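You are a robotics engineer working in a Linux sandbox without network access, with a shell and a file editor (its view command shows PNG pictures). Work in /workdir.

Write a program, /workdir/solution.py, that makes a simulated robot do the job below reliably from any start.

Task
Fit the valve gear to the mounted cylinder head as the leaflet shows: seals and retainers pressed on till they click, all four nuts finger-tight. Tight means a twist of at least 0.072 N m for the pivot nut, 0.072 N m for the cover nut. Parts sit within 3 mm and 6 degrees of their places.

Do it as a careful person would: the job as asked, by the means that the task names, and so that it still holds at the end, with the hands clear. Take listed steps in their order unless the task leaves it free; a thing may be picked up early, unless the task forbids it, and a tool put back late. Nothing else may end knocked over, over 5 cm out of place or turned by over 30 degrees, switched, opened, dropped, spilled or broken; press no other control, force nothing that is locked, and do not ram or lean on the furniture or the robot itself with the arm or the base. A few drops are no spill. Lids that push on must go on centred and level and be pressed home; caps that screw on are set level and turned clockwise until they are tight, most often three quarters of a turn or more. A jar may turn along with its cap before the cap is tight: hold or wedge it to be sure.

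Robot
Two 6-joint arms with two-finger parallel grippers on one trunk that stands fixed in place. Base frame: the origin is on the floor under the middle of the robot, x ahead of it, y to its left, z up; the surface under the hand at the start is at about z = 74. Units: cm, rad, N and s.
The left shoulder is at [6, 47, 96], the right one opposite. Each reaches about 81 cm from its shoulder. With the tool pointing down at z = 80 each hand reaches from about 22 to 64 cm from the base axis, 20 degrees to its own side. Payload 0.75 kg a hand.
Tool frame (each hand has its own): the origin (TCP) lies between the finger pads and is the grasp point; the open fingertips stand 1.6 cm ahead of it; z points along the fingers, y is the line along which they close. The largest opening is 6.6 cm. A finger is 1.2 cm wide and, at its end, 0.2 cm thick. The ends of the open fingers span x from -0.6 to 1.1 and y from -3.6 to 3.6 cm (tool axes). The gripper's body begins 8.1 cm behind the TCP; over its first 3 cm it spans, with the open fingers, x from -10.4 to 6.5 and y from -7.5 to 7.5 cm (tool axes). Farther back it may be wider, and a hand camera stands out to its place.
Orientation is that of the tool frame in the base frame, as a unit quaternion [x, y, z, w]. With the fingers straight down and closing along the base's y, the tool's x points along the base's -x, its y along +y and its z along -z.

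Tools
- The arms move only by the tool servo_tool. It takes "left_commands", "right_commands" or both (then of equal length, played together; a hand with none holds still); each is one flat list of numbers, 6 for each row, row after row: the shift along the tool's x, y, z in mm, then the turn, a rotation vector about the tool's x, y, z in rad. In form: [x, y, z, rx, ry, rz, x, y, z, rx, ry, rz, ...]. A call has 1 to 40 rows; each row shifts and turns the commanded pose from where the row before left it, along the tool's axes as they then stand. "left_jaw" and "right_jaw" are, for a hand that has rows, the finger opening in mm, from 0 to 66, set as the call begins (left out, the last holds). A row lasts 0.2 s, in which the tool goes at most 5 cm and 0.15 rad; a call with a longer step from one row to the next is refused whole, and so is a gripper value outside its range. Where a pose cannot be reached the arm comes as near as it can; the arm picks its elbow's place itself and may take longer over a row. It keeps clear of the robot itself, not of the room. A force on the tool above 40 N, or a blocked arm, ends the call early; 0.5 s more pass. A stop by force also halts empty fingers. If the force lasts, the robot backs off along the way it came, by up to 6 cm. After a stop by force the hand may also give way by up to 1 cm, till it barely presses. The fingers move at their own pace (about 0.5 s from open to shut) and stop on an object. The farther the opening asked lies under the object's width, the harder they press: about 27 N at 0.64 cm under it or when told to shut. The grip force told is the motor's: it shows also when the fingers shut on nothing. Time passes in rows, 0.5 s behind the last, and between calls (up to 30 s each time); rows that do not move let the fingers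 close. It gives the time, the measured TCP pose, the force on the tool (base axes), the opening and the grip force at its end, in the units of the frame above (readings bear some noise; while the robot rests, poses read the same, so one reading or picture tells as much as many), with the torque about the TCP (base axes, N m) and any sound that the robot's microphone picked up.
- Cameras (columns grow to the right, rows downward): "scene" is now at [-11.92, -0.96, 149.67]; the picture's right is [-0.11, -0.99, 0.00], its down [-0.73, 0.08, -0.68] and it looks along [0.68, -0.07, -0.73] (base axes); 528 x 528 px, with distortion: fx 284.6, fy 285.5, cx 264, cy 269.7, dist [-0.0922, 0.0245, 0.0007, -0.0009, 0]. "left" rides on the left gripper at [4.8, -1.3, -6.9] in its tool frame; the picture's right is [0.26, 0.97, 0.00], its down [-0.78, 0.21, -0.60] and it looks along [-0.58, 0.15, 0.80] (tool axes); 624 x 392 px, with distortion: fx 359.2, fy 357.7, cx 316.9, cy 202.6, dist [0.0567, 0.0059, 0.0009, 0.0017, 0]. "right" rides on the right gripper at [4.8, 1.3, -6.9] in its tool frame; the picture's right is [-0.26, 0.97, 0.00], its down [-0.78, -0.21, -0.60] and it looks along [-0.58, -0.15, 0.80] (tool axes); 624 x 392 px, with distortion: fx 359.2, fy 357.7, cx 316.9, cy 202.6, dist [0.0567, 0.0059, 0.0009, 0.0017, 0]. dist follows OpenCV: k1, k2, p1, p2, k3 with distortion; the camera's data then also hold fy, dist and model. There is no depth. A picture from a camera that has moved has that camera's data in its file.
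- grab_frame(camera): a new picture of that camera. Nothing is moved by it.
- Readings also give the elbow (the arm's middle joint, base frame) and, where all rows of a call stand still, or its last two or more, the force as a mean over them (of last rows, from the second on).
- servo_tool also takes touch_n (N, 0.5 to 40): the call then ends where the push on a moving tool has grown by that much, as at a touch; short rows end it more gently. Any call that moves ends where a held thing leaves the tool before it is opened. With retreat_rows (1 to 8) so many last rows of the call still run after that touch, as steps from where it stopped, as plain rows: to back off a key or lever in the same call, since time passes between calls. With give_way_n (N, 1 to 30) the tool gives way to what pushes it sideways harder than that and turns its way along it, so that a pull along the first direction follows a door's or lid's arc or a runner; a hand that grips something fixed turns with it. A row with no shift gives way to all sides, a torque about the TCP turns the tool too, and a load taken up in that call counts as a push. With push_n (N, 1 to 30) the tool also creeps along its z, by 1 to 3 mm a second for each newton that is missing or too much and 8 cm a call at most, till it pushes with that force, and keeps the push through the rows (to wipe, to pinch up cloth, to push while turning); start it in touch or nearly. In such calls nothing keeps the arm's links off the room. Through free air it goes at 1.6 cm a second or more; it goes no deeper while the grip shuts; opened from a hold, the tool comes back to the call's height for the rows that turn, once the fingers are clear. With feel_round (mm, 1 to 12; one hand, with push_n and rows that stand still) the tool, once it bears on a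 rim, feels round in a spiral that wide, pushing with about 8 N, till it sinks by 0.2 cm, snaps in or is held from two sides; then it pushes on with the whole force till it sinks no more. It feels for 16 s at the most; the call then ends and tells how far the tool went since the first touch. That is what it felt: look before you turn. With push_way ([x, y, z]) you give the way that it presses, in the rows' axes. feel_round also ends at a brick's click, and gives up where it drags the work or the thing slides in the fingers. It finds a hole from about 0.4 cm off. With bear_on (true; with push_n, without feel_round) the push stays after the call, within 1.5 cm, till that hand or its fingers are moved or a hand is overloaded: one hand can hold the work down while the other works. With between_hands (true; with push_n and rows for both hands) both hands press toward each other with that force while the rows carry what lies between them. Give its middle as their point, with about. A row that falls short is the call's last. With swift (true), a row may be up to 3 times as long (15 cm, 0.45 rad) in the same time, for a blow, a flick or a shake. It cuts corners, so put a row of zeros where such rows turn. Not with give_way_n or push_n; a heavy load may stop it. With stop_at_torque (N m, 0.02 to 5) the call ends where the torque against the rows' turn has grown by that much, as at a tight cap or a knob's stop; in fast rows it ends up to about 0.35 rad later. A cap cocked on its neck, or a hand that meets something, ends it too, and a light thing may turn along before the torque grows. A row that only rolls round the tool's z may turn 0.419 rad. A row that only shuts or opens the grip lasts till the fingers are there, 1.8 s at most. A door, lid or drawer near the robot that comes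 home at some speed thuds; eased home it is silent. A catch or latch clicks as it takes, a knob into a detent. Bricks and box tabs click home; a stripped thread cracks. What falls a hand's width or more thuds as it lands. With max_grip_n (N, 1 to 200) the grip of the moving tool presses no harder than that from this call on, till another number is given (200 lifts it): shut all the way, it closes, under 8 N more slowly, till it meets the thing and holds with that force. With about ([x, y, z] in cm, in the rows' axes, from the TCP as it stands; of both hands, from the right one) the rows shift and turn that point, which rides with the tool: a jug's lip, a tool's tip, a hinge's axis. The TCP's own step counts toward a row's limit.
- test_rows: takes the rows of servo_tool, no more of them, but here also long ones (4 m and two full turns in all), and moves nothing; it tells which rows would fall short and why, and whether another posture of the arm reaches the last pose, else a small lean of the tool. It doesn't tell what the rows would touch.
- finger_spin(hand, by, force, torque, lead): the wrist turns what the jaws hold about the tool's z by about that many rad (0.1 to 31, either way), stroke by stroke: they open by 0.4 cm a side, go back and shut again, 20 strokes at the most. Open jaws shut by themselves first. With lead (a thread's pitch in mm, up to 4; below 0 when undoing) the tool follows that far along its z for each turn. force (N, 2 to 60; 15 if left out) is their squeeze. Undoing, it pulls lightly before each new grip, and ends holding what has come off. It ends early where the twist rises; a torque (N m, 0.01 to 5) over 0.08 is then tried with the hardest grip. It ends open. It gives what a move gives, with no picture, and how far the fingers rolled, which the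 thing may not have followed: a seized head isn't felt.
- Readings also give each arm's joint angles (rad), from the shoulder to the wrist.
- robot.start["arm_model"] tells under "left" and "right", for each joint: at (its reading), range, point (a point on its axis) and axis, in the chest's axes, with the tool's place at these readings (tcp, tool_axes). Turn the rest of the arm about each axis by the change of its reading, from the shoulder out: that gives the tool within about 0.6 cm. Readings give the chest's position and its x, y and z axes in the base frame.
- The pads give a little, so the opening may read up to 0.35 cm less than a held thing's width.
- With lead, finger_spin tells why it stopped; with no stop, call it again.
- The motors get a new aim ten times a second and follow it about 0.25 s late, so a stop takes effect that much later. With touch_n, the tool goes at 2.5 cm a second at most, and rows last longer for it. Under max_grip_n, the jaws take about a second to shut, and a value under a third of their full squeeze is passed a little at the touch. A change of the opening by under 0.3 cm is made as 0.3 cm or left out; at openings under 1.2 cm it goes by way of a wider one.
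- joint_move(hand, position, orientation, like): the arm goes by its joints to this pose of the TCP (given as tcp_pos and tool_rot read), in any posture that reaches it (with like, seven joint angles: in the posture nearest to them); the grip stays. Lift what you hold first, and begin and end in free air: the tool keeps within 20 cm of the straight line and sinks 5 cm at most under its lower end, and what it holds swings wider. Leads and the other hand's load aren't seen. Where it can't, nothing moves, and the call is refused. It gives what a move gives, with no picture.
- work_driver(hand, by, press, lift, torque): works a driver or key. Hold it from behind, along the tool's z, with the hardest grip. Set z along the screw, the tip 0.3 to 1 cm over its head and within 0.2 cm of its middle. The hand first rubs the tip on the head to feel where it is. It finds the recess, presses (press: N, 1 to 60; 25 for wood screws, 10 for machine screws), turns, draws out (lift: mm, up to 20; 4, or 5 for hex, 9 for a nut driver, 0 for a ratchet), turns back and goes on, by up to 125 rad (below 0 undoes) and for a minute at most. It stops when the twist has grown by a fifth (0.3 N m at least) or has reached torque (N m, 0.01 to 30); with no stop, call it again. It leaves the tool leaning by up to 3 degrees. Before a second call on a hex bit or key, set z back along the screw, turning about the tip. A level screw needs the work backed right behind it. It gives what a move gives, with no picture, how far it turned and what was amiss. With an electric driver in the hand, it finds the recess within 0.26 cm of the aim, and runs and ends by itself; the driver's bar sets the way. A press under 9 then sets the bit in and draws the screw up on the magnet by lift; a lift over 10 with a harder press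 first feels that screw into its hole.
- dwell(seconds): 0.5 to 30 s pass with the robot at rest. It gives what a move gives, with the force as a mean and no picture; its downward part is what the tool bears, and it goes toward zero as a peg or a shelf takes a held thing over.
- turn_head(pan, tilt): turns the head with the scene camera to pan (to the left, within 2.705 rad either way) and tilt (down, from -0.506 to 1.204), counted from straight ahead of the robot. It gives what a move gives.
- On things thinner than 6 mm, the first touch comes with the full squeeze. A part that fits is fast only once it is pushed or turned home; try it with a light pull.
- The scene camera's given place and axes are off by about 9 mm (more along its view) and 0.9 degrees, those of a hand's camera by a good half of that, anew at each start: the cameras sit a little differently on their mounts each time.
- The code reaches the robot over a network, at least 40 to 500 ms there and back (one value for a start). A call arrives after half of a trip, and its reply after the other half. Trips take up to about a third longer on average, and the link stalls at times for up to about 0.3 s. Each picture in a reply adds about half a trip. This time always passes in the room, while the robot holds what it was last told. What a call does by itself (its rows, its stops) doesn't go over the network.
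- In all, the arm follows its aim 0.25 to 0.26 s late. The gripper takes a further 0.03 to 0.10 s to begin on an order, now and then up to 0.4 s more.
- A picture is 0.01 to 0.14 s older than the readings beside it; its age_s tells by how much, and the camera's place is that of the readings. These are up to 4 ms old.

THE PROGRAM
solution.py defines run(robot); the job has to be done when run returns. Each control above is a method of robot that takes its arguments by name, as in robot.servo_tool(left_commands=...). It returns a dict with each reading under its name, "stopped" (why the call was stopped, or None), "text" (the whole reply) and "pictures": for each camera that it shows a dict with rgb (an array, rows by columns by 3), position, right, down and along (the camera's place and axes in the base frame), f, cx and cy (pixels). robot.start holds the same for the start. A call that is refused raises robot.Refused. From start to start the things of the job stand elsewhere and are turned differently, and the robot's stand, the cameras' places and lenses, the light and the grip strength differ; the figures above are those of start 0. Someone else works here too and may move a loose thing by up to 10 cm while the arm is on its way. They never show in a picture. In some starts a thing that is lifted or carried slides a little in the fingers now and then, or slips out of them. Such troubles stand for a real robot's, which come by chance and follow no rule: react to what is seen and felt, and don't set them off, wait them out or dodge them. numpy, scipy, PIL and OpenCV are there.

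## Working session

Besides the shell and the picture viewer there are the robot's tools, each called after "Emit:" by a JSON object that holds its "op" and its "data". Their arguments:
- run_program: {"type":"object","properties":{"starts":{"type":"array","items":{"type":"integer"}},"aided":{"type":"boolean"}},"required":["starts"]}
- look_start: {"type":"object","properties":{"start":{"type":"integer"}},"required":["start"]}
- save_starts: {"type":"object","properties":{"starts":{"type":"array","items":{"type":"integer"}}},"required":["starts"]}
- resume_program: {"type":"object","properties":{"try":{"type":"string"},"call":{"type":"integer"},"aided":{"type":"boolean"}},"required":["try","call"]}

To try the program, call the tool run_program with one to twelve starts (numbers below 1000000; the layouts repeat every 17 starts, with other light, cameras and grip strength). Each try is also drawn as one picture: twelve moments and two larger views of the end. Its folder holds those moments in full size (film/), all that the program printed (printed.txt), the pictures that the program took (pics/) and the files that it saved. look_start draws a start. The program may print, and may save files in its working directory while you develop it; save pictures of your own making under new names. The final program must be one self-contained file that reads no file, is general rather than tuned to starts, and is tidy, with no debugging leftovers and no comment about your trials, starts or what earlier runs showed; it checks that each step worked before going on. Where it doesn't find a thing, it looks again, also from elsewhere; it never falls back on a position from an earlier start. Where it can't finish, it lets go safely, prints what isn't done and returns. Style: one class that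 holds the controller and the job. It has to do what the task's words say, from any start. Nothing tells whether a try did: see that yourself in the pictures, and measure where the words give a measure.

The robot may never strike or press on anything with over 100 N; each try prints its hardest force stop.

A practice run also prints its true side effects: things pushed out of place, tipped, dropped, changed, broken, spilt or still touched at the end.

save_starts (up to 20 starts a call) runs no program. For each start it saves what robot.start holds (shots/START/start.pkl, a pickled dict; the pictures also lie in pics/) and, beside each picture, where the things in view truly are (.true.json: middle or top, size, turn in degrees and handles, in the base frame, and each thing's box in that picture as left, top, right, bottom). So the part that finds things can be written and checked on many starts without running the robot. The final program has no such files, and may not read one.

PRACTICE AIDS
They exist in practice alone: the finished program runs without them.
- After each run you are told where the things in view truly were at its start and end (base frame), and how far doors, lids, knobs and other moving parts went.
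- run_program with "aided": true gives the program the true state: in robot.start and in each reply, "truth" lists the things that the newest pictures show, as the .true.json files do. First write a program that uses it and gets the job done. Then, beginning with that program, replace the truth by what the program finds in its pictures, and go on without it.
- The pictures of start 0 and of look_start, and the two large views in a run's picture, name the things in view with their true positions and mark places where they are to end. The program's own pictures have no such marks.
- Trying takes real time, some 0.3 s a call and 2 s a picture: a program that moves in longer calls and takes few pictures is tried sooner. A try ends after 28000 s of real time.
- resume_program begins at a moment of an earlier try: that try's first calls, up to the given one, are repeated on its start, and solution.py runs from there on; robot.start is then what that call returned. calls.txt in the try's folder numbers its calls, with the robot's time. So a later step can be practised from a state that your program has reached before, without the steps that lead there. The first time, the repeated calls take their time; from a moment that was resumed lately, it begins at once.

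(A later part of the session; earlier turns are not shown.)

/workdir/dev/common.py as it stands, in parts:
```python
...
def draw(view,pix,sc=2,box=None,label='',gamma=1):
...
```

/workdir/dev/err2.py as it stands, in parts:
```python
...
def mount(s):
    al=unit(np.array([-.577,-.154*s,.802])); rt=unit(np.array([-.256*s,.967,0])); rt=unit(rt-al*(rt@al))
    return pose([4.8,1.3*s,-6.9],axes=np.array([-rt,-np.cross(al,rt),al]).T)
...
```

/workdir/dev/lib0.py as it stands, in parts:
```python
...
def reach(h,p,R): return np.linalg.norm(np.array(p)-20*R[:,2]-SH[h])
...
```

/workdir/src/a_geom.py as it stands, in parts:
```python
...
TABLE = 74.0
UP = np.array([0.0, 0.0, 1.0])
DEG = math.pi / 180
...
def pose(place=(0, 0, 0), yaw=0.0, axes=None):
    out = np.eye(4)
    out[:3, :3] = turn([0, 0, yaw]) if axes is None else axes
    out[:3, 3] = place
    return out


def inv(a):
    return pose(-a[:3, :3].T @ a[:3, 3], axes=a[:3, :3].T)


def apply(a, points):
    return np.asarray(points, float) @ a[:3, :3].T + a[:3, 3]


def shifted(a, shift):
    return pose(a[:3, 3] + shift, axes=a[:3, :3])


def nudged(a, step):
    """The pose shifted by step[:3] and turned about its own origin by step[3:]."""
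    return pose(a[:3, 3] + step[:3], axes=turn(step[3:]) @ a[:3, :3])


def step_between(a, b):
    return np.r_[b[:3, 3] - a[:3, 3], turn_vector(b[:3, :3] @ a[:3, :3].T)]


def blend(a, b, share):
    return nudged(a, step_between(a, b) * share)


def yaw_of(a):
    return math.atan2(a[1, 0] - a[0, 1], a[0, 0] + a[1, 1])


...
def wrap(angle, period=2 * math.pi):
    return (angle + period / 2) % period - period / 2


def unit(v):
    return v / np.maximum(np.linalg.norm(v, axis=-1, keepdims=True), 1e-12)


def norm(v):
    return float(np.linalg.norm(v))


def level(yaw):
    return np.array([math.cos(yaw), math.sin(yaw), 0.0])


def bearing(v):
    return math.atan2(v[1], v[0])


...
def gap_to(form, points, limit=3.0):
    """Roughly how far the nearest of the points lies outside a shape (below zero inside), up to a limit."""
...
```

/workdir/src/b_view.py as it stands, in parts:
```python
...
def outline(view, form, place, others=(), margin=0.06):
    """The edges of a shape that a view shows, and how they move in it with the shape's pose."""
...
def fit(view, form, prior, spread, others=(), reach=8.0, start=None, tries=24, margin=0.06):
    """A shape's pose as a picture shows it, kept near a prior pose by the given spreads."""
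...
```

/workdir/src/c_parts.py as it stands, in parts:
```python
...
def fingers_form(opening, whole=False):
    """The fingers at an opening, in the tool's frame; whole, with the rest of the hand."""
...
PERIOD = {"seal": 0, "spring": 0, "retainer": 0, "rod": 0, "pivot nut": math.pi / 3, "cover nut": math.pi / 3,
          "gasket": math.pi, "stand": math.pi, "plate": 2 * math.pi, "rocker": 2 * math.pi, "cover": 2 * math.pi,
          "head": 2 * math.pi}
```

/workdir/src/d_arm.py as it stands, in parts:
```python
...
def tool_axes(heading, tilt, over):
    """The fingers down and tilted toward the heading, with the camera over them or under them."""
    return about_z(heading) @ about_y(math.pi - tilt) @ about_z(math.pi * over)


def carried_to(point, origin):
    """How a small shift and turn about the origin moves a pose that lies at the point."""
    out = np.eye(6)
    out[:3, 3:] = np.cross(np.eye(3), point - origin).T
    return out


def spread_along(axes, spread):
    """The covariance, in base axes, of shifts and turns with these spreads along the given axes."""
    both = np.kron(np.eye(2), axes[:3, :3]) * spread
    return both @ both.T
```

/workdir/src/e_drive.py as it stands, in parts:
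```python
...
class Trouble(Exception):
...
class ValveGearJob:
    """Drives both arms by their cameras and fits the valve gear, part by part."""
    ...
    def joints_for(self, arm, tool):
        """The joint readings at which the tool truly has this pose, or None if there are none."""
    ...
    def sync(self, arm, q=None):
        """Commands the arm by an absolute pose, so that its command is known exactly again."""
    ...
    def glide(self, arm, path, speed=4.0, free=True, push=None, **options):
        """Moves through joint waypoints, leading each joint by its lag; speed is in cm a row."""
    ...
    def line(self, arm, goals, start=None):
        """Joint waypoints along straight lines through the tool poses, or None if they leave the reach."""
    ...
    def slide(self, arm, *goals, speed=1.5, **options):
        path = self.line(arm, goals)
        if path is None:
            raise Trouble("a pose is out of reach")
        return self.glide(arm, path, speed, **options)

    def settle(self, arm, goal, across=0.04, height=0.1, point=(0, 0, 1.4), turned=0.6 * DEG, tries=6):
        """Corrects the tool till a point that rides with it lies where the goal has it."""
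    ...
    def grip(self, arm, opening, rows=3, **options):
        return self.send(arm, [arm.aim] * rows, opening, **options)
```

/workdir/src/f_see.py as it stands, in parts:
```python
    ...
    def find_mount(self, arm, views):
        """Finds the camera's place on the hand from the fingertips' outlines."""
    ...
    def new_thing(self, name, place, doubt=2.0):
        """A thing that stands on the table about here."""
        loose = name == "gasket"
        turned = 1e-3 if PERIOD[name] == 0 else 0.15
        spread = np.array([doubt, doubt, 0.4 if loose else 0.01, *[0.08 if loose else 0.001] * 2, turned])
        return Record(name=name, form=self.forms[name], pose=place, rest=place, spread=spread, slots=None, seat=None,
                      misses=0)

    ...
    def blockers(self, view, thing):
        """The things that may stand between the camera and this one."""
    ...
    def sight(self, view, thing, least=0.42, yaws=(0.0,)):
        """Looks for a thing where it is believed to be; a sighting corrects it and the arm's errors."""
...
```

```bash
cd /workdir && cat >> src/c_parts.py <<'EOF'


def grips_of(name):
    """Where a part is taken: (x, y, height of the fingertips, heading of the hand, width, cost)."""
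    both = (0, math.pi)
    if name == "plate":
        return ([(x, 0, 0.8, way, 1.34, 0.0) for x in (1.6, 2.2) for way in both]
                + [(1.6, 0, 0.8, way + math.pi / 2, 2.33, 0.0) for way in both])
    if name == "rocker":
        return [(x, 0, 0.42, way, width, cost) for x, width, cost in ((0, 1.7, 0.0), (-1.6, 1.2, 0.6)) for way in both]
    if name == "gasket":
        corners = [(side * 3.0 + 1.6 * math.cos(a), -3.1 + 1.6 * math.sin(a), a + math.pi / 2)
                   for side, angles in ((1, (-15, -45, -75)), (-1, (-105, -135, -165))) for a in np.array(angles) * DEG]
        sides = [(x, -4.76, 0.0) for x in (-2.3, 2.3)] + [(-4.66, y, math.pi / 2) for y in (-2.3, 0, 2.3)]
        return [(x, y, 0.05, heading + way, 0.67, cost) for spots, cost in ((sides, 0.0), (corners, 0.4))
                for x, y, heading in spots for way in both]
    if name == "cover":
        return ([(x, 0, 6.1, way, 1.78, 0.3 * abs(x)) for x in (-1.8, 0, 1.8) for way in both]
                + [(0, y, 4.2, way + math.pi / 2, 1.8, 4.0) for y in (5.85, -5.85) for way in both])
    height, width = {"seal": (0.4, 1.3), "spring": (2.0, 2.3), "retainer": (0.52, 2.4), "rod": (9.0, 0.6),
                     "pivot nut": (0.6, 1.4), "cover nut": (0.55, 1.3)}[name]
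    return [(0, 0, height, 0, width, 0.0)]


def hand_pose(spot, heading, tilt, over):
    """The tool's pose with its fingertips at the spot."""
    axes = tool_axes(heading, tilt, over)
    return pose(np.array(spot, float) - 1.6 * axes[:, 2], axes=axes)


def seat(name, x, y, z, entry, free=False):
    """A part's place on the head, and the height at which it meets the stud, stem or hole that leads it there."""
    return Record(name=name, place=pose([x, y, z]), entry=entry, period=0 if free else PERIOD[name])


def assembly():
    """The leaflet's steps in their order."""
    sides = (1, -1)
    return [[seat("seal", -2.3, 2.2 * s, 8.6, 12.3) for s in sides],
            [seat("spring", -2.3, 2.2 * s, 8.3, 12.3) for s in sides],
            [seat("retainer", -2.3, 2.2 * s, 10.85, 12.3) for s in sides],
            [seat("plate", 0.4, 0, 9.3, 14.0)],
            [seat("rod", 2.8, 2.2 * s, 1.5, 9.5) for s in sides],
            [seat("rocker", 0.4, 2.2 * s, 12.14, 14.0) for s in sides],
            [seat("pivot nut", 0.4, 2.2 * s, 13.05, 14.0, True) for s in sides],
            [seat("gasket", 0, 0, 9.3, 16.0)],
            [seat("cover", 0, 0, 9.5, 16.0)],
            [seat("cover nut", 0, 5.7 * s, 15.0, 16.0, True) for s in sides]]
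EOF
cat > src/g_plan.py <<'EOF'

    # ----------------------------------------------------------------------- planning

    def clearance(self, tool, opening, skip=None, load=None, limit=1.5):
        """How far the hand, and a (shape, pose in the hand) that it carries, keep from the things and the table."""
        hand = fingers_form(round(min(opening, 6.6), 1), True)
        body = apply(tool, hand.corners[48:])[:, 2].min() - TABLE - 0.6
        gap = min(limit, body)
        for form, place in [(hand, tool)] + ([(load[0], tool @ load[1])] if load else []):
            back, middle = inv(place), apply(place, form.centre)
            low = apply(place, form.corners)[:, 2].min()
            for thing in self.things:
                centre = apply(thing.pose, thing.form.centre)
                if thing is not skip and norm(centre - middle) < form.radius + thing.form.radius + limit:
                    cloud = self.clouds[thing.name]
                    cloud = cloud[cloud[:, 2] > low - thing.pose[2, 3] - limit - 1]
                    gap = gap_to(form, apply(back @ thing.pose, cloud), gap)
        return gap

    def strain(self, arm, tool):
        """How ill a pose suits the arm; infinite out of reach."""
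        q = self.joints_for(arm, tool)
        if q is None or q[2] < 0.42 or q[4] < 0.2 or abs(q[5]) > 2.98 or tool[0, 3] > self.head.pose[0, 3] + 17:
            return math.inf
        return (3 * (max(0.8 - q[2], 0) / 0.4) ** 2 + max(0.55 - q[4], 0) * 3 + max(abs(q[5]) - 2.8, 0) * 5
                + 0.3 * abs(q[3]))

    def holds_of(self, name):
        """All the ways to hold a part, each with the tool's pose in the part's frame."""
        holds = []
        for (x, y, z, heading, width, cost), tilt, over in itertools.product(grips_of(name), np.arange(0, 51, 5) * DEG, (0, 1)):
            z = z if name == "gasket" else max(z, 0.56 * math.sin(tilt) + (0.2 if name == "cover nut" else 0.1))
            slant = abs(tilt - 30 * DEG) if over else tilt + 30 * DEG
            holds.append(Record(place=hand_pose([x, y, z], heading, tilt, over), width=width, tilt=tilt, over=over,
                                cost=cost + tilt + 4 * max(tilt - 35 * DEG, 0), slant=(slant / (30 * DEG)) ** 2))
        return holds

    @staticmethod
    def turns_of(place, period):
        """The poses in which a thing of this symmetry looks as it does at the place."""
        step = period or 10 * DEG
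        return [place @ pose(yaw=step * k) for k in range(round(2 * math.pi / step))]

    def stand_off(self, arm, tool, skip):
        """A pose behind and above a grasp from which the camera sees the thing, or None."""
        for back, up in ((5, 2), (4, 4), (6, 0.5), (2, 6), (3, 1.5)):
            place = shifted(tool, up * UP - back * tool[:3, 2])
            if self.strain(arm, place) < math.inf and all(
                    self.clearance(blend(shifted(tool, 1.2 * UP), place, share), 2.5 + share, skip) > 0.4 for share in (1, 0.5)):
                return place
        return None

    def reach_cost(self, arm, hold, place, thing):
        """The cost of taking or leaving a thing at this pose on the table."""
        tool = place @ hold.place
        was, thing.pose = thing.pose, place
        own = self.clearance(tool, hold.width + 0.7, limit=0.3)
        thing.pose = was
        if own < 0.12:
            return math.inf
        gap = min(self.clearance(shifted(tool, up * UP), hold.width + 0.9, thing) for up in (0, 1.2))
        if gap < 0.15 or self.stand_off(arm, tool, thing) is None:
            return math.inf
        return 1.5 * max(1.2 - gap, 0) ** 2 + 3 * (0.3 - own)

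    def depth_for(self, hold, place, spot, thing):
        """How low the hand can take a part toward its seat, and the hand's least clearance on the way."""
        lowest, least = math.inf, 0.6
        for z in np.linspace(spot.entry + 1, spot.place[2, 3], int((spot.entry + 1 - spot.place[2, 3]) / 0.6) + 2):
            gap = self.clearance(shifted(place, (z - spot.place[2, 3]) * UP) @ hold.place, hold.width + 0.4, thing, limit=0.6)
            if gap < 0.14:
                break
            lowest, least = z, min(least, gap)
        return lowest, least

    def seat_cost(self, hold, place, spot, thing):
        lowest, least = self.depth_for(hold, place, spot, thing)
        if lowest > max(spot.entry - 1.2, spot.place[2, 3] + 0.01):
            return math.inf
        return 0.6 * (lowest - spot.place[2, 3]) + 2 * (0.6 - least)

    def choices(self, arm, hold, places, rises):
        """Rows of (strain, pose) for the poses that the arm reaches with this hold, also raised; the best first."""
        rows = []
        for place in places:
            cost = self.strain(arm, place @ hold.place)
            for rise in rises:
                if cost < math.inf:
                    cost = max(cost, 0.6 * self.strain(arm, shifted(place, rise * UP) @ hold.place))
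            if cost < math.inf:
                rows.append((cost, place))
        return sorted(rows, key=lambda row: row[0])

    @staticmethod
    def cheapest(rows, extra, bound=math.inf):
        """The row of (cost, pose) that is best once a further, slowly reckoned cost is added."""
        best = (bound, None)
        for cost, place in rows:
            if cost >= best[0] - 0.05:
                break
            best = min(best, (cost + extra(place), place), key=lambda row: row[0])
        return best if best[1] is not None else (math.inf, None)

    def plan_carry(self, thing, spot):
        """How to take a thing on toward its seat: straight there, or first to a better place on the table."""
        starts = self.turns_of(thing.pose, PERIOD[thing.name])
        ends = self.turns_of(self.head.pose @ spot.place, spot.period)
        lift = 3.6 if thing.name == "rod" else 2.0
        ways = [Record(arm=arm, hold=hold, taking=self.choices(arm, hold, starts, [lift]), take=None, fit=None,
                       fitting=self.choices(arm, hold, ends, [spot.entry + 1.2 - spot.place[2, 3]]))
                for arm in self.arms for hold in self.holds_of(thing.name)]
        fine = 1.0 if thing.form.radius < 4 or thing.name == "rod" else 0.3

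        def take(way):
            way.take = way.take or self.cheapest(way.taking, lambda at: self.reach_cost(way.arm, way.hold, at, thing))
            return way.take[0] + way.hold.cost

        def fitted(way):
            way.fit = way.fit or self.cheapest(way.fitting, lambda at: self.seat_cost(way.hold, at, spot, thing))
            return way.fit[0] + fine * way.hold.slant

        def ranked(rough, exact, count):
            rows = []
            for way in sorted(ways, key=rough):
                if rough(way) == math.inf or (len(rows) >= count and rough(way) > rows[count - 1][0]):
                    break
                rows = sorted(rows + [(exact(way), way)], key=lambda row: row[0])
            return [row for row in rows[:count] if row[0] < math.inf]

        def first(rows):
            return rows[0][0] if rows else math.inf

        plan = None
        for cost, way in ranked(lambda w: first(w.taking) + first(w.fitting) + w.hold.cost + fine * w.hold.slant,
                                lambda w: take(w) + fitted(w), 1):
            plan = Record(cost=cost, arm=way.arm, hold=way.hold, start=way.take[1], end=way.fit[1], final=True)
        if plan and plan.cost < 4.5:
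            return plan
        takers = ranked(lambda w: first(w.taking) + w.hold.cost, take, 14)
        fitters = ranked(lambda w: first(w.fitting) + w.hold.cost + fine * w.hold.slant, lambda w: fitted(w) + w.hold.cost, 10)
        return self.plan_stop(thing, takers, fitters, plan) if takers and fitters else plan

    def plan_stop(self, thing, takers, fitters, plan):
        """Improves on a plan, if it can, by setting the thing down where a better hold can take it over."""
        rows = []
        for place in self.free_places(thing):
            for yaw in np.arange(0, PERIOD[thing.name] or 1e-3, 15 * DEG):
                turns = self.turns_of(pose(place, yaw), PERIOD[thing.name] or 20 * DEG)
                legs = [sorted([(cost + strain, way, at) for cost, way in ways
                                for strain, at in self.choices(way.arm, way.hold, turns, [])[:3]], key=lambda leg: leg[0])
                        for ways in (takers, fitters)]
                if all(legs):
                    rows.append((legs[0][0][0] + legs[1][0][0] + 2.5, legs))
        for rough, legs in sorted(rows, key=lambda row: row[0])[:40]:
            if plan and rough > plan.cost - 0.3:
                break
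            best = [self.cheapest([(leg[0], leg) for leg in side[:6]],
                                  lambda leg: self.reach_cost(leg[1].arm, leg[1].hold, leg[2], thing)) for side in legs]
            cost = best[0][0] + best[1][0] + 2.5
            if cost < (plan.cost if plan else math.inf):
                _, way, end = best[0][1]
                plan = Record(cost=cost, arm=way.arm, hold=way.hold, start=way.take[1], end=end, final=False)
        return plan

    def free_places(self, thing, count=7):
        """Places on the table before the head with the most room round them, for both arms to reach."""
        rows, chosen = [], []
        for x, y in itertools.product(self.head.pose[0, 3] - np.arange(9, 19.1, 1.5), np.arange(-26, 26.1, 2)):
            place = np.array([x, y, TABLE])
            room = min(np.linalg.norm((apply(other.pose, self.clouds[other.name][::7]) - place)[:, :2], axis=1).min()
                       for other in self.things if other is not thing) - thing.form.radius
            if room > 1.0 and x - thing.form.radius > self.head.pose[0, 3] - 23:
                rows.append((min(room, 4.0) - 0.06 * abs(y), place))
        for _, place in sorted(rows, key=lambda row: -row[0]):
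            if len(chosen) < count and all(norm(place - other) > 5 for other in chosen):
                chosen.append(place)
        return chosen

    def travel(self, arm, goal, opening=None):
        """Takes the hand to a pose through free air, over whatever stands between."""
        for other in self.arms:
            if other is not arm and not other.parked:
                self.park(other)
        end = self.joints_for(arm, goal)
        if end is None:
            raise Trouble("a pose is out of reach")
        self.swing(arm, end, opening)

    def swing(self, arm, end, opening=None):
        held = arm.holds
        skip, load = (held.thing, (held.thing.form, held.place)) if held else (None, None)
        width = max(arm.opening, opening or 0)

        def gap(q):
            return self.clearance(self.tool(arm, q), width, skip, load, 2.0)

        def raised(q, height):
            tool = self.tool(arm, q)
            rise = max(height - tool[2, 3], 0) / norm((tool[:3, 3] - arm.links.shoulder)[:2])
            return q - [0, min(rise, 0.5), 0, 0, -0.5 * min(rise, 0.5, arm.links.limits[4, 1] - 0.1 - q[4]), 0]

        far = norm(self.tool(arm, end)[:3, 3] - self.tool(arm)[:3, 3]) > 8 or np.abs(end - arm.q).max() > 0.5
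        hang = held.thing.form.radius if held else 0
        needs, best = (gap(arm.q), gap(end)), (-math.inf, None)
        for height in TABLE + np.array([9 + hang if far else 0, 13, 17, 21, 25, 30, 35]):
            path = [arm.q, raised(arm.q, height), raised(end, height), end]
            counts = [int(np.abs(b - a).max() / 0.03) + 1 for a, b in zip(path, path[1:])]
            samples = np.vstack([np.linspace(a, b, n + 1)[1:] for a, b, n in zip(path, path[1:], counts)])
            worst = math.inf
            for q in samples[np.random.default_rng(0).permutation(len(samples))]:
                need = min(1.5, *(0.7 * have + 12 * np.abs(q - at).max() for have, at in zip(needs, (arm.q, end))))
                worst = min(worst, gap(q) - need)
                if worst < min(best[0], 0):
                    break
            best = max(best, (worst, samples), key=lambda row: row[0])
            if worst >= 0:
                break
        if not arm.synced and needs[0] > 1.9:
            self.sync(arm)
        if not self.glide(arm, best[1], 4.0 if far else 2.0, opening=opening):
            raise Trouble("the arm was stopped on its way")

    def park(self, arm):
        self.swing(arm, self.joints_for(arm, pose([27, 44 * arm.side, 108], axes=tool_axes(0, 0, 0))))
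        arm.parked = True
EOF
cat > dev/plantest.py <<'EOF'
import sys,time,re; sys.path.insert(0,'/workdir/dev')
from common import *
load(globals(),['a_geom.py','b_view.py','c_parts.py','d_arm.py'])
exec(''.join(open('/workdir/src/'+f).read() for f in['e_drive.py','f_see.py','g_plan.py']))
NAME={'stem seal':'seal','valve spring':'spring','spring retainer':'retainer','guide plate':'plate','push rod':'rod','rocker arm':'rocker','pivot nut':'pivot nut','cork gasket':'gasket','rocker cover':'cover','cover nut':'cover nut'}
def from_truth(t):
    n=NAME[t['name']]; yaw=(t['yaw']+90)*DEG; c=np.array(t['centre']); z=t['foot_top_z'][0]
    if n=='plate': c=c-level(yaw)*1.11
    if n=='gasket': z=c[2]-.1
    if n in('pivot nut','cover nut'): yaw=t['yaw']*DEG+(0 if n=='cover nut' else 0)
    return n,pose([c[0],c[1],z],yaw)
def truth_of(k):
    seen=[]
    for f in glob.glob(f'/workdir/shots/{k}/pics/*.true.json'):
        d=json.load(open(f)); d=d if isinstance(d,list) else d.get('things',d)
        for t in d:
            if t['name'] in NAME and not any(s['centre']==t['centre'] for s in seen): seen.append(t)
    return seen
def setup(k):
    J=ValveGearJob(Record(start=pickle.load(open(f'/workdir/shots/{k}/start.pkl','rb'))))
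    T=[from_truth(t) for t in truth_of(k)]; rods=[p[:3,3] for n,p in T if n=='rod']; c=np.mean(rods,0); c[2]=74
    if len(rods)==1: c[1]=round((c[1]-22-2)/5)*5+24
    J.head=J.new_thing('head',pose(c+[9.5,-22,0])); J.things=[J.head,J.new_thing('stand',pose(c))]+[J.new_thing(n,p) for n,p in T]
    return J
if __name__=='__main__':
  for k in map(int,sys.argv[1:]):
    J=setup(k); print('== layout',k,J.head.pose[:2,3])
    for step in assembly():
        for spot in step:
            c=[t for t in J.things if t.name==spot.name and t.seat is None]
            if not c: t=J.new_thing(spot.name,J.head.pose@spot.place); t.seat=spot; J.things.append(t); continue
            thing=max(c,key=lambda t:t.pose[1,3]*np.sign(spot.place[1,3])); out=''; t0=time.time()
            for leg in range(3):
                p=J.plan_carry(thing,spot)
                if p is None: out+=' NONE at %s'%thing.pose[:2,3]; break
                hd=lambda P:round(np.degrees(bearing((P@p.hold.place)[:3,0]*(1 if p.hold.over else -1))))
                out+=' [%s t%d %s c%.1f at%s h%d>%d'%(p.arm.name[0],round(p.hold.tilt/DEG),'AB'[p.hold.over],p.cost,apply(p.hold.place,[0,0,1.6])[:2].round(1),hd(p.start),hd(p.end))
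                if p.final: out+=' drop %.1f]'%(J.depth_for(p.hold,p.end,spot,thing)[0]-spot.place[2,3]); break
                out+=' STAGE]'; thing.pose=p.end
            thing.pose=J.head.pose@spot.place; thing.seat=spot
            print('  %-9s %4.1fs'%(spot.name,time.time()-t0),out)
EOF
python -c "
import json,glob
d=json.load(open(glob.glob('/workdir/shots/0/pics/*scene.true.json')[0])); print(type(d), str(d)[:400])"
python dev/plantest.py 0 2
```

```text
<class 'dict'> {'time_s': 0.0, 'things': [{'name': 'valve spring', 'centre': [29.8, 29.0, 75.5], 'size': [2.3, 2.3, 3.0], 'yaw': 35.0, 'tilt': 0, 'foot_top_z': [74.0, 77.0], 'box': [137, 341, 148, 353]}, {'name': 'push rod', 'centre': [35.5, 21.0, 79.8], 'size': [0.6, 0.6, 10.9], 'yaw': -90.0, 'tilt': 0, 'foot_top_z': [74.4, 85.3], 'box': [164, 308, 172, 326]}, {'name': 'rocker arm', 'centre': [25.1, -30.4, 74.5
== layout 0 [45. -3.]
  seal       1.3s  [l t15 B c1.3 at[0. 0.] h-177>-10 drop 0.0]
  spring     0.7s  [l t20 B c0.6 at[0. 0.] h155>-10 drop 0.0]
  spring     0.8s  [r t15 B c0.6 at[0. 0.] h-152>10 drop 0.0]
  retainer   1.7s  [l t20 B c1.3 at[0. 0.] h97>-30 drop 0.0]
  retainer   1.2s  [r t20 B c1.2 at[0. 0.] h-152>30 drop 0.0]
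  plate      0.3s  [r t15 B c1.6 at[2.2 0. ] h-90>0 drop 0.0]
  rod        1.0s  [l t25 B c1.8 at[0. 0.] h130>-80 drop 1.1]
  rod        1.0s  [r t40 B c1.8 at[0. 0.] h80>120 drop 0.0]
  rocker     0.2s  [r t20 B c1.4 at[0. 0.] h21>0 drop 0.0]
  rocker     0.1s  [r t25 B c0.9 at[0. 0.] h-142>0 drop 0.0]
  pivot nut  0.7s  [l t15 B c1.0 at[0. 0.] h-176>-70 drop 0.0]
  pivot nut  0.5s  [l t25 B c1.9 at[0. 0.] h-76>-70 drop 0.0]
  gasket     5.5s  [r t5 B c1.2 at[-4.7  0. ] h-92>90 drop 0.0]
  cover      1.3s  [l t0 A c3.1 at[0. 0.] h179>75 STAGE] [r t20 B c0.6 at[0. 0.] h75>0 drop 0.0]
  cover nut  1.3s  [l t20 B c1.5 at[0. 0.] h-70>-70 drop 0.0]
  cover nut  1.1s  [r t10 B c1.1 at[0. 0.] h92>80 drop 0.0]
== layout 2 [55.  2.]
  seal       1.0s  [l t20 B c1.4 at[0. 0.] h83>-20 drop 0.0]
  seal       0.5s  [r t35 B c1.4 at[0. 0.] h-173>10 drop 0.6]
  spring     0.5s  [l t25 B c0.6 at[0. 0.] h71>-20 drop 0.0]
  spring     0.4s  [l t30 B c0.7 at[0. 0.] h-45>-20 drop 0.0]
  retainer   0.9s  [l t20 B c1.3 at[0. 0.] h-153>-20 drop 0.0]
  retainer   0.5s  [r t25 B c1.3 at[0. 0.] h-167>30 drop 0.0]
  plate      1.6s  [r t0 B c7.3 at[1.6 0. ] h-168>-45 STAGE] [l t40 B c4.8 at[1.6 0. ] h-45>0 drop 3.4]
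  rod        0.6s  [l t35 B c2.4 at[0. 0.] h150>-70 drop 2.2]
  rod        0.6s  [l t40 B c3.5 at[0. 0.] h-170>-60 drop 2.2]
  rocker     1.0s  [l t0 B c3.6 at[0. 0.] h86>120 STAGE] [l t30 B c1.1 at[0. 0.] h120>0 drop 0.0]
  rocker     0.1s  [r t45 B c3.6 at[0. 0.] h11>0 drop 0.0]
  pivot nut  0.3s  [l t25 B c1.2 at[0. 0.] h127>-60 drop 0.0]
  pivot nut  0.3s  [l t30 B c2.2 at[0. 0.] h-53>-30 drop 0.0]
  gasket     1.0s  [r t30 B c2.8 at[-4.7 -2.3] h90>90 drop 1.8]
  cover      2.0s  [l t0 A c5.0 at[0. 0.] h-157>-165 STAGE] [l t40 B c2.5 at[-1.8  0. ] h-165>0 drop 0.0]
  cover nut  2.5s  [r t25 B c5.1 at[0. 0.] h26>-75 STAGE] [l t20 B c1.3 at[0. 0.] h-75>-20 drop 0.0]
```

```bash
cd /workdir && cat > src/h_act.py <<'EOF'

    # ---------------------------------------------------------------- taking and leaving

    def aim_at(self, arm, point, distance, heading, tilt, over):
        """The tool's pose at which its camera has the point at this distance, just past the fingertips."""
        axes = tool_axes(heading, tilt, over)
        way = axes @ arm.mount[:3, :3] @ unit(np.array([0, 0.12, 1]))
        return pose(point - way * distance - axes @ arm.mount[:3, 3], axes=axes)

    def widest(self, tool, width, thing):
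        """The widest useful opening that keeps the fingers off the neighbours."""
        spares = (2.4, 1.8, 1.3)
        return width + next((spare for spare in spares if self.clearance(tool, width + spare, thing) > 0.6), 0.9)

    def pick(self, thing, plan):
        """Closes in on a thing by sight, takes it and lifts it; tells whether it is in the hand."""
        arm, hold = plan.arm, plan.hold

        def grasp():
            off = yaw_of(inv(thing.pose) @ plan.start)
            return thing.pose @ pose(yaw=off - wrap(off, PERIOD[thing.name] or 1e-6)) @ hold.place

        planned = grasp()
        self.travel(arm, self.stand_off(arm, planned, thing), max(hold.width + 2, 3.5))
        if not self.sight(self.look(arm), thing):
            return "missing"
        moved = step_between(planned, grasp())
        if norm(moved[:3]) > 0.8 or norm(moved[3:]) > 6 * DEG:
            return "moved"
        self.slide(arm, shifted(grasp(), 1.3 * UP), opening=self.widest(grasp(), hold.width, thing))
        if not self.sight(self.look(arm), thing):
            self.back_off(arm)
            return "missing"
        self.slide(arm, shifted(grasp(), 0.4 * UP), speed=0.6)
        self.settle(arm, grasp(), across=0.08, height=0.06, turned=0.8 * DEG)
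        self.grip(arm, 0, 5, max_grip_n=SQUEEZE.get(thing.name, 200))
        self.note("gripped", thing.name, arm.opening, arm.squeeze)
        if abs(arm.opening - hold.width) > 0.4:
            self.grip(arm, hold.width + 0.9)
            self.back_off(arm)
            return "missed"
        tool, tip = self.tool(arm), pose([0, 0, 1.4])
        slip = np.kron(np.eye(2), tool[:3, :3].T) @ step_between(tool @ tip, grasp() @ tip) * [1, 0, 1, 0, 1, 0]
        arm.holds = Record(thing=thing, hold=hold, place=nudged(tip, slip) @ inv(tip) @ inv(hold.place))
        self.things.remove(thing)
        self.slide(arm, shifted(tool, (3.4 if thing.name == "rod" else 1.8) * UP), speed=0.7, free=False)
        return "held"

    def back_off(self, arm, rise=1.5, opening=None):
        """Draws the empty hand up and back from where it worked."""
        tool, best = self.tool(arm), (-math.inf, None)
        for up, back in ((rise + 1, 3), (rise + 3, 0), (1, rise + 3), (rise + 1, 1), (0, rise + 2), (1, 1)):
            goal = shifted(tool, up * UP - back * tool[:3, 2])
            path = self.line(arm, [goal])
            if path is not None:
                room = min(self.clearance(blend(tool, goal, share), arm.opening, limit=0.6) for share in (0.2, 0.4, 0.7, 1))
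                best = max(best, (room + 0.01 * (up + back), path), key=lambda row: row[0])
        self.glide(arm, best[1], 1.2, free=False, opening=opening)

    def in_hand(self, view):
        """Finds how the held thing lies between the fingers; tells whether the picture shows it."""
        held = view.arm.holds
        tool, scale = self.tool(view.arm, view.q), held.thing.form.radius
        held.thing.pose = tool @ held.place
        carry = carried_to(held.thing.pose[:3, 3], apply(tool, [0, 0, 1.4]))
        fits = []
        for wide in (1, 4):
            spread = np.r_[np.array([0.1 * wide, 0.03, 0.1 * wide]), np.array([0.5, 1.5 * wide, 0.5]) * DEG * min(scale, 2)]
            fits.append(self.search(view, held.thing, carry @ spread_along(tool, spread) @ carry.T))
            if fits[0].score > 0.6 and fits[0].surprise < 3:
                break
        found = fits[-1] if fits[-1].score > fits[0].score + 0.08 else fits[0]
        if found.score < 0.35:
            return None
        held.place = inv(tool) @ found.pose
        return found

    def sight_head(self, view):
        """The head's pose as this view shows it, past the thing in the hand."""
        held = view.arm.holds
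        if held:
            view.held = [view.held[0], (held.thing.form, inv(view.arm.mount) @ held.place)]
        found = self.sight(view, self.head, 0.3)
        view.held = view.held[:1]
        return found.pose if found else self.head.pose

    def lead_on(self, arm, spot, end):
        """Lowers the held part onto what leads it to its seat; gives the head's pose as seen from there."""
        held = arm.holds
        turned = inv(self.head.pose) @ end
        head = self.head.pose

        def goal(z, aside=(0, 0)):
            return head @ shifted(turned, [*aside, z - turned[2, 3]]) @ inv(held.place)

        def height():
            return (inv(head) @ self.tool(arm) @ held.place)[2, 3]

        self.travel(arm, goal(spot.entry + 1.3))
        for attempt in range(12):
            for _ in range(1 if attempt else 2):
                view = self.look(arm)
                if not self.in_hand(view):
                    raise Trouble("lost")
                head = self.sight_head(view)
                self.slide(arm, goal(spot.entry + (0.3 if attempt or _ else 0.7)), speed=0.6)
            aside = level(attempt * 2.4)[:2] * 0.055 * math.sqrt(max(attempt - 1, 0))
            self.settle(arm, goal(spot.entry + 0.2, aside), across=0.035, height=0.12, point=held.place[:3, 3])
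            self.slide(arm, goal(spot.entry - 0.1, aside), speed=0.3, free=False)
            self.state(arm, head, turned, "touch")
            self.slide(arm, goal(spot.entry - 0.5, aside), speed=0.3, free=False)
            self.state(arm, head, turned, "enter")
            if height() < spot.entry - 0.27:
                return head, goal, height
            self.slide(arm, goal(spot.entry + 0.6), speed=0.6, free=False)
        raise Trouble("does not go on")
EOF
cat >> src/c_parts.py <<'EOF'


SQUEEZE = {"gasket": 6.0}
EOF
cat > dev/devjob.py <<'EOF'
import sys,time,os; sys.path.insert(0,'/workdir/dev')
from common import *
load(globals(),['a_geom.py','b_view.py','c_parts.py','d_arm.py'])
exec(compile(''.join(open('/workdir/src/'+f).read() for f in sorted(os.listdir('/workdir/src')) if f[0]>='e' and f.endswith('.py')),'job','exec'))
NAME={'stem seal':'seal','valve spring':'spring','spring retainer':'retainer','guide plate':'plate','push rod':'rod','rocker arm':'rocker','pivot nut':'pivot nut','cork gasket':'gasket','rocker cover':'cover','cover nut':'cover nut'}
def from_truth(t):
    n=NAME[t['name']]; yaw=(t['yaw']+90)*DEG; c=np.array(t['centre']); z=t['foot_top_z'][0]
    if n=='plate': c=c-level(yaw)*1.11
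    if n=='gasket': z=c[2]-.1
    if n in('pivot nut','cover nut'): yaw=t['yaw']*DEG
    return n,pose([c[0],c[1],z],yaw)
class Dev(ValveGearJob):
    npic=0; ncall=0; truth=()
    def note(s,*a): print('%.0f #%d'%(s.reply['clock'],s.ncall),*[np.round(x,2) if isinstance(x,(float,np.ndarray)) else x for x in a],flush=True)
    def call(s,control,**kw):
        s.ncall+=1; r=super().call(control,**kw)
        extra=[l for l in r['text'].split('\n') if not l.startswith(('left_','right_','chest','head pan','clock','right joints','left joints','stops so far'))]
        if extra: s.note('  !!',control,extra)
        return r
    def state(s,arm,head,turned,tag):
        P=inv(head)@s.tool(arm)@arm.holds.place; s.note('   ',tag,'off mm',(P[:2,3]-turned[:2,3])*10,'z',P[2,3],'F',arm.force,'w',arm.opening)
    def look(s,arm):
        s.ncall+=1; r=s.robot.grab_frame(camera=arm.name); s.truth=r.get('truth') or s.truth
        keep=s.robot; s.robot=Record(grab_frame=lambda camera:r); v=super().look(arm); s.robot=keep
        s.npic+=1; v.id=s.npic; v.marks=[]; v.label=''; s.dump(v)
        pickle.dump(dict(picture=r['pictures'][arm.name],hand=arm.name,q=v.q,opening=v.opening,pose=v.pose,mount=arm.mount,truth=r.get('truth'),holds=arm.holds and (arm.holds.thing.name,arm.holds.place),things=[(t.name,t.pose) for t in s.things]),open('v%03d.pkl'%v.id,'wb'))
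        return v
    def dump(s,v): cv2.imwrite('v%03d.jpg'%v.id,draw(v,v.marks,2,label='%d %s'%(v.id,v.label),gamma=.8),[1,90])
    def search(s,view,thing,cover,*a,**k):
        f=super().search(view,thing,cover,*a,**k); d=step_between(thing.pose,f.pose)
        if hasattr(view,'id'):
            view.marks.append(outline(view,thing.form,f.pose,s.blockers(view,thing)).pixels); view.label+=' %s %.2f'%(thing.name,f.score); s.dump(view)
            s.note('  v%d'%view.id,thing.name,'score %.2f len %d sur %.1f'%(f.score,f.length,f.surprise),'mm',(d[:3]*10).round(1),'deg',np.degrees(d[3:]).round(1))
        return f
    def true(s,*names):
        for t in s.truth:
            if t['name'] in NAME and NAME[t['name']] in names and norm(np.array(t['centre'][:2])-s.head.pose[:2,3])<9: s.note('  TRUE',t['name'],np.array(t['centre'])-s.head0,t['yaw'],t['tilt'],np.array(t['foot_top_z'])-74)
    def aided_setup(s):
        T={str(t['centre']):t for t in s.robot.start['truth'] if t['name'] in NAME}
        for arm in s.arms: s.sync(arm,arm.q)
        rods=[t['centre'] for t in T.values() if t['name']=='push rod']; c=np.mean(rods,0); c[2]=74
        if len(rods)==1: c[1]=round((c[1]-22-2)/5)*5+24
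        s.head0=c+[9.5,-22,0]; s.head=s.new_thing('head',pose(s.head0),1.0); s.things=[s.head,s.new_thing('stand',pose(c),.5)]
        for arm in s.arms:
            s.park(arm)
        for arm in s.arms:
            views=[]; rad=bearing(s.head0-arm.links.shoulder)
            for dist,dh,tilt,over in((34,0,10,0),(26,-.5,38,1),(22,.6,35,1),(24,.5,15,0)):
                for extra in range(0,40,4):
                    goal=s.aim_at(arm,s.head0+9*UP,dist+extra*(1-over)*.5,rad+dh*arm.side,(tilt+extra)*DEG,over)
                    if s.strain(arm,goal)<3: break
                else: continue
                s.travel(arm,goal,6.6 if len(views)!=1 else 4.5); v=s.look(arm); views.append(v)
                T.update({str(t['centre']):t for t in s.truth if t['name'] in NAME})
            s.find_mount(arm,views)
            for v in views: s.sight(v,s.head)
            s.note(arm.name,'mount',arm.mount[:3,3],'err',np.degrees(arm.error[:9]),arm.error[9:15],'head',s.head.pose[:3,3]-s.head0,np.degrees(yaw_of(s.head.pose)))
        s.things+=[s.new_thing(*from_truth(t),.7) for t in T.values()]
        s.note([t.name for t in s.things])
    def choose(s,spot):
        c=[t for t in s.things if t.name==spot.name and t.seat is None]
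        return max(c,key=lambda t:t.pose[1,3]*np.sign(spot.place[1,3]))
    def show_plan(s,p,thing):
        hd=lambda P:round(np.degrees(bearing((P@p.hold.place)[:3,0]*(1 if p.hold.over else -1))))
        s.note('PLAN',thing.name,thing.pose[:2,3],'%s t%d %s c%.1f at%s h%d>%d'%(p.arm.name,round(p.hold.tilt/DEG),'AB'[p.hold.over],p.cost,apply(p.hold.place,[0,0,1.6])[:2].round(1),hd(p.start),hd(p.end)),'' if p.final else 'STAGE %s'%p.end[:2,3])
EOF
cat > dev/exp1.py <<'EOF'
exec(open('/workdir/dev/devjob.py').read())
def run(robot):
    J=Dev(robot); J.aided_setup()
    for step in assembly()[:1]:
        for spot in step:
            thing=J.choose(spot)
            for i in range(3):
                plan=J.plan_carry(thing,spot); J.show_plan(plan,thing); arm=plan.arm
                r=J.pick(thing,plan); J.note(r)
                if r=='held': break
            head,goal,height=J.lead_on(arm,spot,plan.end); turned=inv(J.head.pose)@plan.end
            for z in np.arange(spot.entry-1.2,spot.place[2,3]-.5,-.6):
                J.slide(arm,goal(z),speed=.4,free=False); J.state(arm,head,turned,'down %.1f'%z)
            J.look(arm); J.true('seal')
            for f in(4,8,12,16,20,25):
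                J.glide(arm,[arm.q],push=-f*UP); J.grip(arm,None); J.state(arm,head,turned,'push %d'%f)
                if 'click' in J.sounds: break
            J.sounds.clear(); J.glide(arm,[arm.q],push=0*UP); J.grip(arm,1.8); J.look(arm); J.true('seal')
            thing.pose=J.head.pose@spot.place; thing.seat=spot; J.things.append(thing); arm.holds=None
            J.back_off(arm,3); J.look(arm); J.true('seal')
EOF
cp dev/exp1.py solution.py
```

```text
(no output)
```

Emit:
{"op": "run_program", "data": {"starts": [0], "aided": true}}

```text
start 0: the program ran to its end; ended at 205 s after 113 calls; force stops 2, the hardest at 44 N; side effects: none; picture: runs/008_start0/film.png
truly, at the start (base frame, cm): valve spring middle [29.8, 29.0, 75.5], turned 35.0 degrees; push rod middle [35.5, 21.0, 79.8], turned -90.0 degrees; rocker arm middle [25.1, -30.4, 74.5], turned 128.0 degrees; valve spring middle [39.3, -17.7, 75.5], turned -2.0 degrees; push rod middle [35.5, 17.0, 79.8], turned -90.0 degrees; rocker arm middle [32.1, -10.5, 74.5], turned -69.0 degrees; guide plate middle [32.9, -32.7, 74.8], turned 180.0 degrees; cork gasket middle [47.6, -27.0, 74.6], turned -92.0 degrees; rocker cover middle [45.6, 18.8, 77.5], turned 89.0 degrees; stem seal middle [36.9, 26.8, 74.4], turned 13.0 degrees; spring retainer middle [30.5, 2.7, 74.4], turned -173.0 degrees; spring retainer middle [24.7, -36.7, 74.4], turned -62.0 degrees; pivot nut middle [51.7, 8.1, 74.6], turned 44.0 degrees; pivot nut middle [30.3, 20.6, 74.6], turned -176.0 degrees; cover nut middle [55.9, -16.1, 74.5], turned -88.0 degrees; cover nut middle [40.4, 7.4, 74.5], turned 50.0 degrees
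truly, at the end (base frame, cm): valve spring middle [29.8, 29.0, 75.5], turned 35.0 degrees; push rod middle [35.5, 21.0, 79.8], turned -90.0 degrees; rocker arm middle [25.1, -30.4, 74.5], turned 128.0 degrees; valve spring middle [39.3, -17.7, 75.5], turned -2.0 degrees; push rod middle [35.5, 17.0, 79.8], turned -90.0 degrees; rocker arm middle [32.1, -10.5, 74.5], turned -69.0 degrees; guide plate middle [32.9, -32.7, 74.8], turned 180.0 degrees; cork gasket middle [47.6, -27.0, 74.6], turned -92.0 degrees; rocker cover middle [45.8, 18.6, 77.5], turned 89.0 degrees; stem seal middle [42.8, -5.2, 83.4], turned -159.0 degrees; spring retainer middle [30.5, 2.7, 74.4], turned -173.0 degrees; spring retainer middle [24.7, -36.7, 74.4], turned -62.0 degrees; pivot nut middle [51.7, 8.1, 74.6], turned 44.0 degrees; pivot nut middle [30.3, 20.6, 74.6], turned -176.0 degrees; cover nut middle [40.4, 7.4, 74.5], turned 50.0 degrees; valve gear leaflet middle [71.3, 3.8, 87.3], turned -93.0 degrees
he commanded pose is now the measured one']
127 #59     push 25 off mm [-0.2  -0.24] z 8.31 F [-3.01  5.2   1.03] w 1.21
130 #62   TRUE stem seal [-2.2  2.2  9.4] -178.0 0 [8.9 9.8]
133 #64   TRUE stem seal [-2.2  2.2  9.4] -178.0 0 [8.9 9.8]
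133 #64 PLAN seal [24.3 15.7] left t20 B c1.2 at[0. 0.] h124>-40 
140 #67   v17 seal score 0.79 len 41 sur 1.4 mm [-8.4  2.1 -6. ] deg [1.2 3.  0.1]
140 #67 moved
140 #67 PLAN seal [23.44 15.87] left t20 B c1.2 at[0. 0.] h114>-40 
144 #69   v18 seal score 0.80 len 41 sur 1.4 mm [ 0.7  1.1 -4.9] deg [ 2.9 -2.   0. ]
147 #71   v19 seal score 0.85 len 48 sur 0.9 mm [-0.3  0.2 -1.4] deg [-1.  -1.3  0.2]
153 #75 gripped seal 1.17 27.2
154 #76 held
161 #78   v20 seal score 0.77 len 40 sur 1.6 mm [ 0.5 -0.4 -0.5] deg [ 0.7  1.2 -0. ]
161 #78   v20 head score 0.76 len 485 sur 0.8 mm [-0.1  0.4  0.8] deg [-0.1  0.   0. ]
163 #80   v21 seal score 0.79 len 39 sur 0.6 mm [-0.  0. -0.] deg [0.1 0.4 0. ]
163 #80   v21 head score 0.71 len 423 sur 0.6 mm [-0.1  0.4 -0.3] deg [-0.   0.   0.1]
172 #88     touch off mm [-0.46  0.92] z 11.97 F [-1.3  1.3  2.6] w 1.17
174 #89     enter off mm [-0.21  1.01] z 11.74 F [-3.7  6.4  0.3] w 1.17
175 #90     down 11.1 off mm [-0.14  0.9 ] z 11.02 F [ 1.5 -1.5  1.6] w 1.17
176 #91     down 10.5 off mm [0.4  0.63] z 10.65 F [ 1.1 -2.2  2.4] w 1.17
177 #92     down 9.9 off mm [0.02 0.54] z 9.98 F [ 1.  -1.2  2. ] w 1.17
179 #93     down 9.3 off mm [ 0.56 -0.06] z 9.76 F [-3.4  5.2  4.6] w 1.17
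181 #94     down 8.7 off mm [0.44 0.04] z 8.9 F [-1.3  1.6 10.1] w 1.17
182 #95     down 8.1 off mm [0.41 0.16] z 8.91 F [-9.4 11.8  5.8] w 1.17
182 #96   TRUE stem seal [-2.2 -2.2  9.5] -160.0 2 [9.  9.9]
185 #98     push 4 off mm [0.32 0.49] z 8.91 F [-4.31  6.22  6.71] w 1.17
186 #99   !! servo_tool ['heard: snap']
188 #100     push 8 off mm [0.62 0.46] z 8.78 F [-0.59  0.22 11.28] w 1.17
191 #102     push 12 off mm [0.59 0.55] z 8.76 F [ 0.64 -1.36 15.9 ] w 1.17
193 #104     push 16 off mm [-0.69  1.33] z 8.31 F [  6.74 -12.17  24.6 ] w 1.21
196 #106     push 20 off mm [-0.57  1.25] z 8.28 F [  8.9  -15.61  34.89] w 1.21
197 #107   !! servo_tool ['stopped in row 1 (left hand): the force on the tool passed its limit at 42 N (the readings are from after the stop); the commanded pose is now the measured one']
198 #108     push 25 off mm [-0.71  1.47] z 8.36 F [-3.23  4.86  2.08] w 1.21
201 #111   TRUE stem seal [-2.2 -2.2  9.4] -159.0 0 [8.9 9.8]
204 #113   TRUE stem seal [-2.2 -2.2  9.4] -159.0 0 [8.9 9.8]
```

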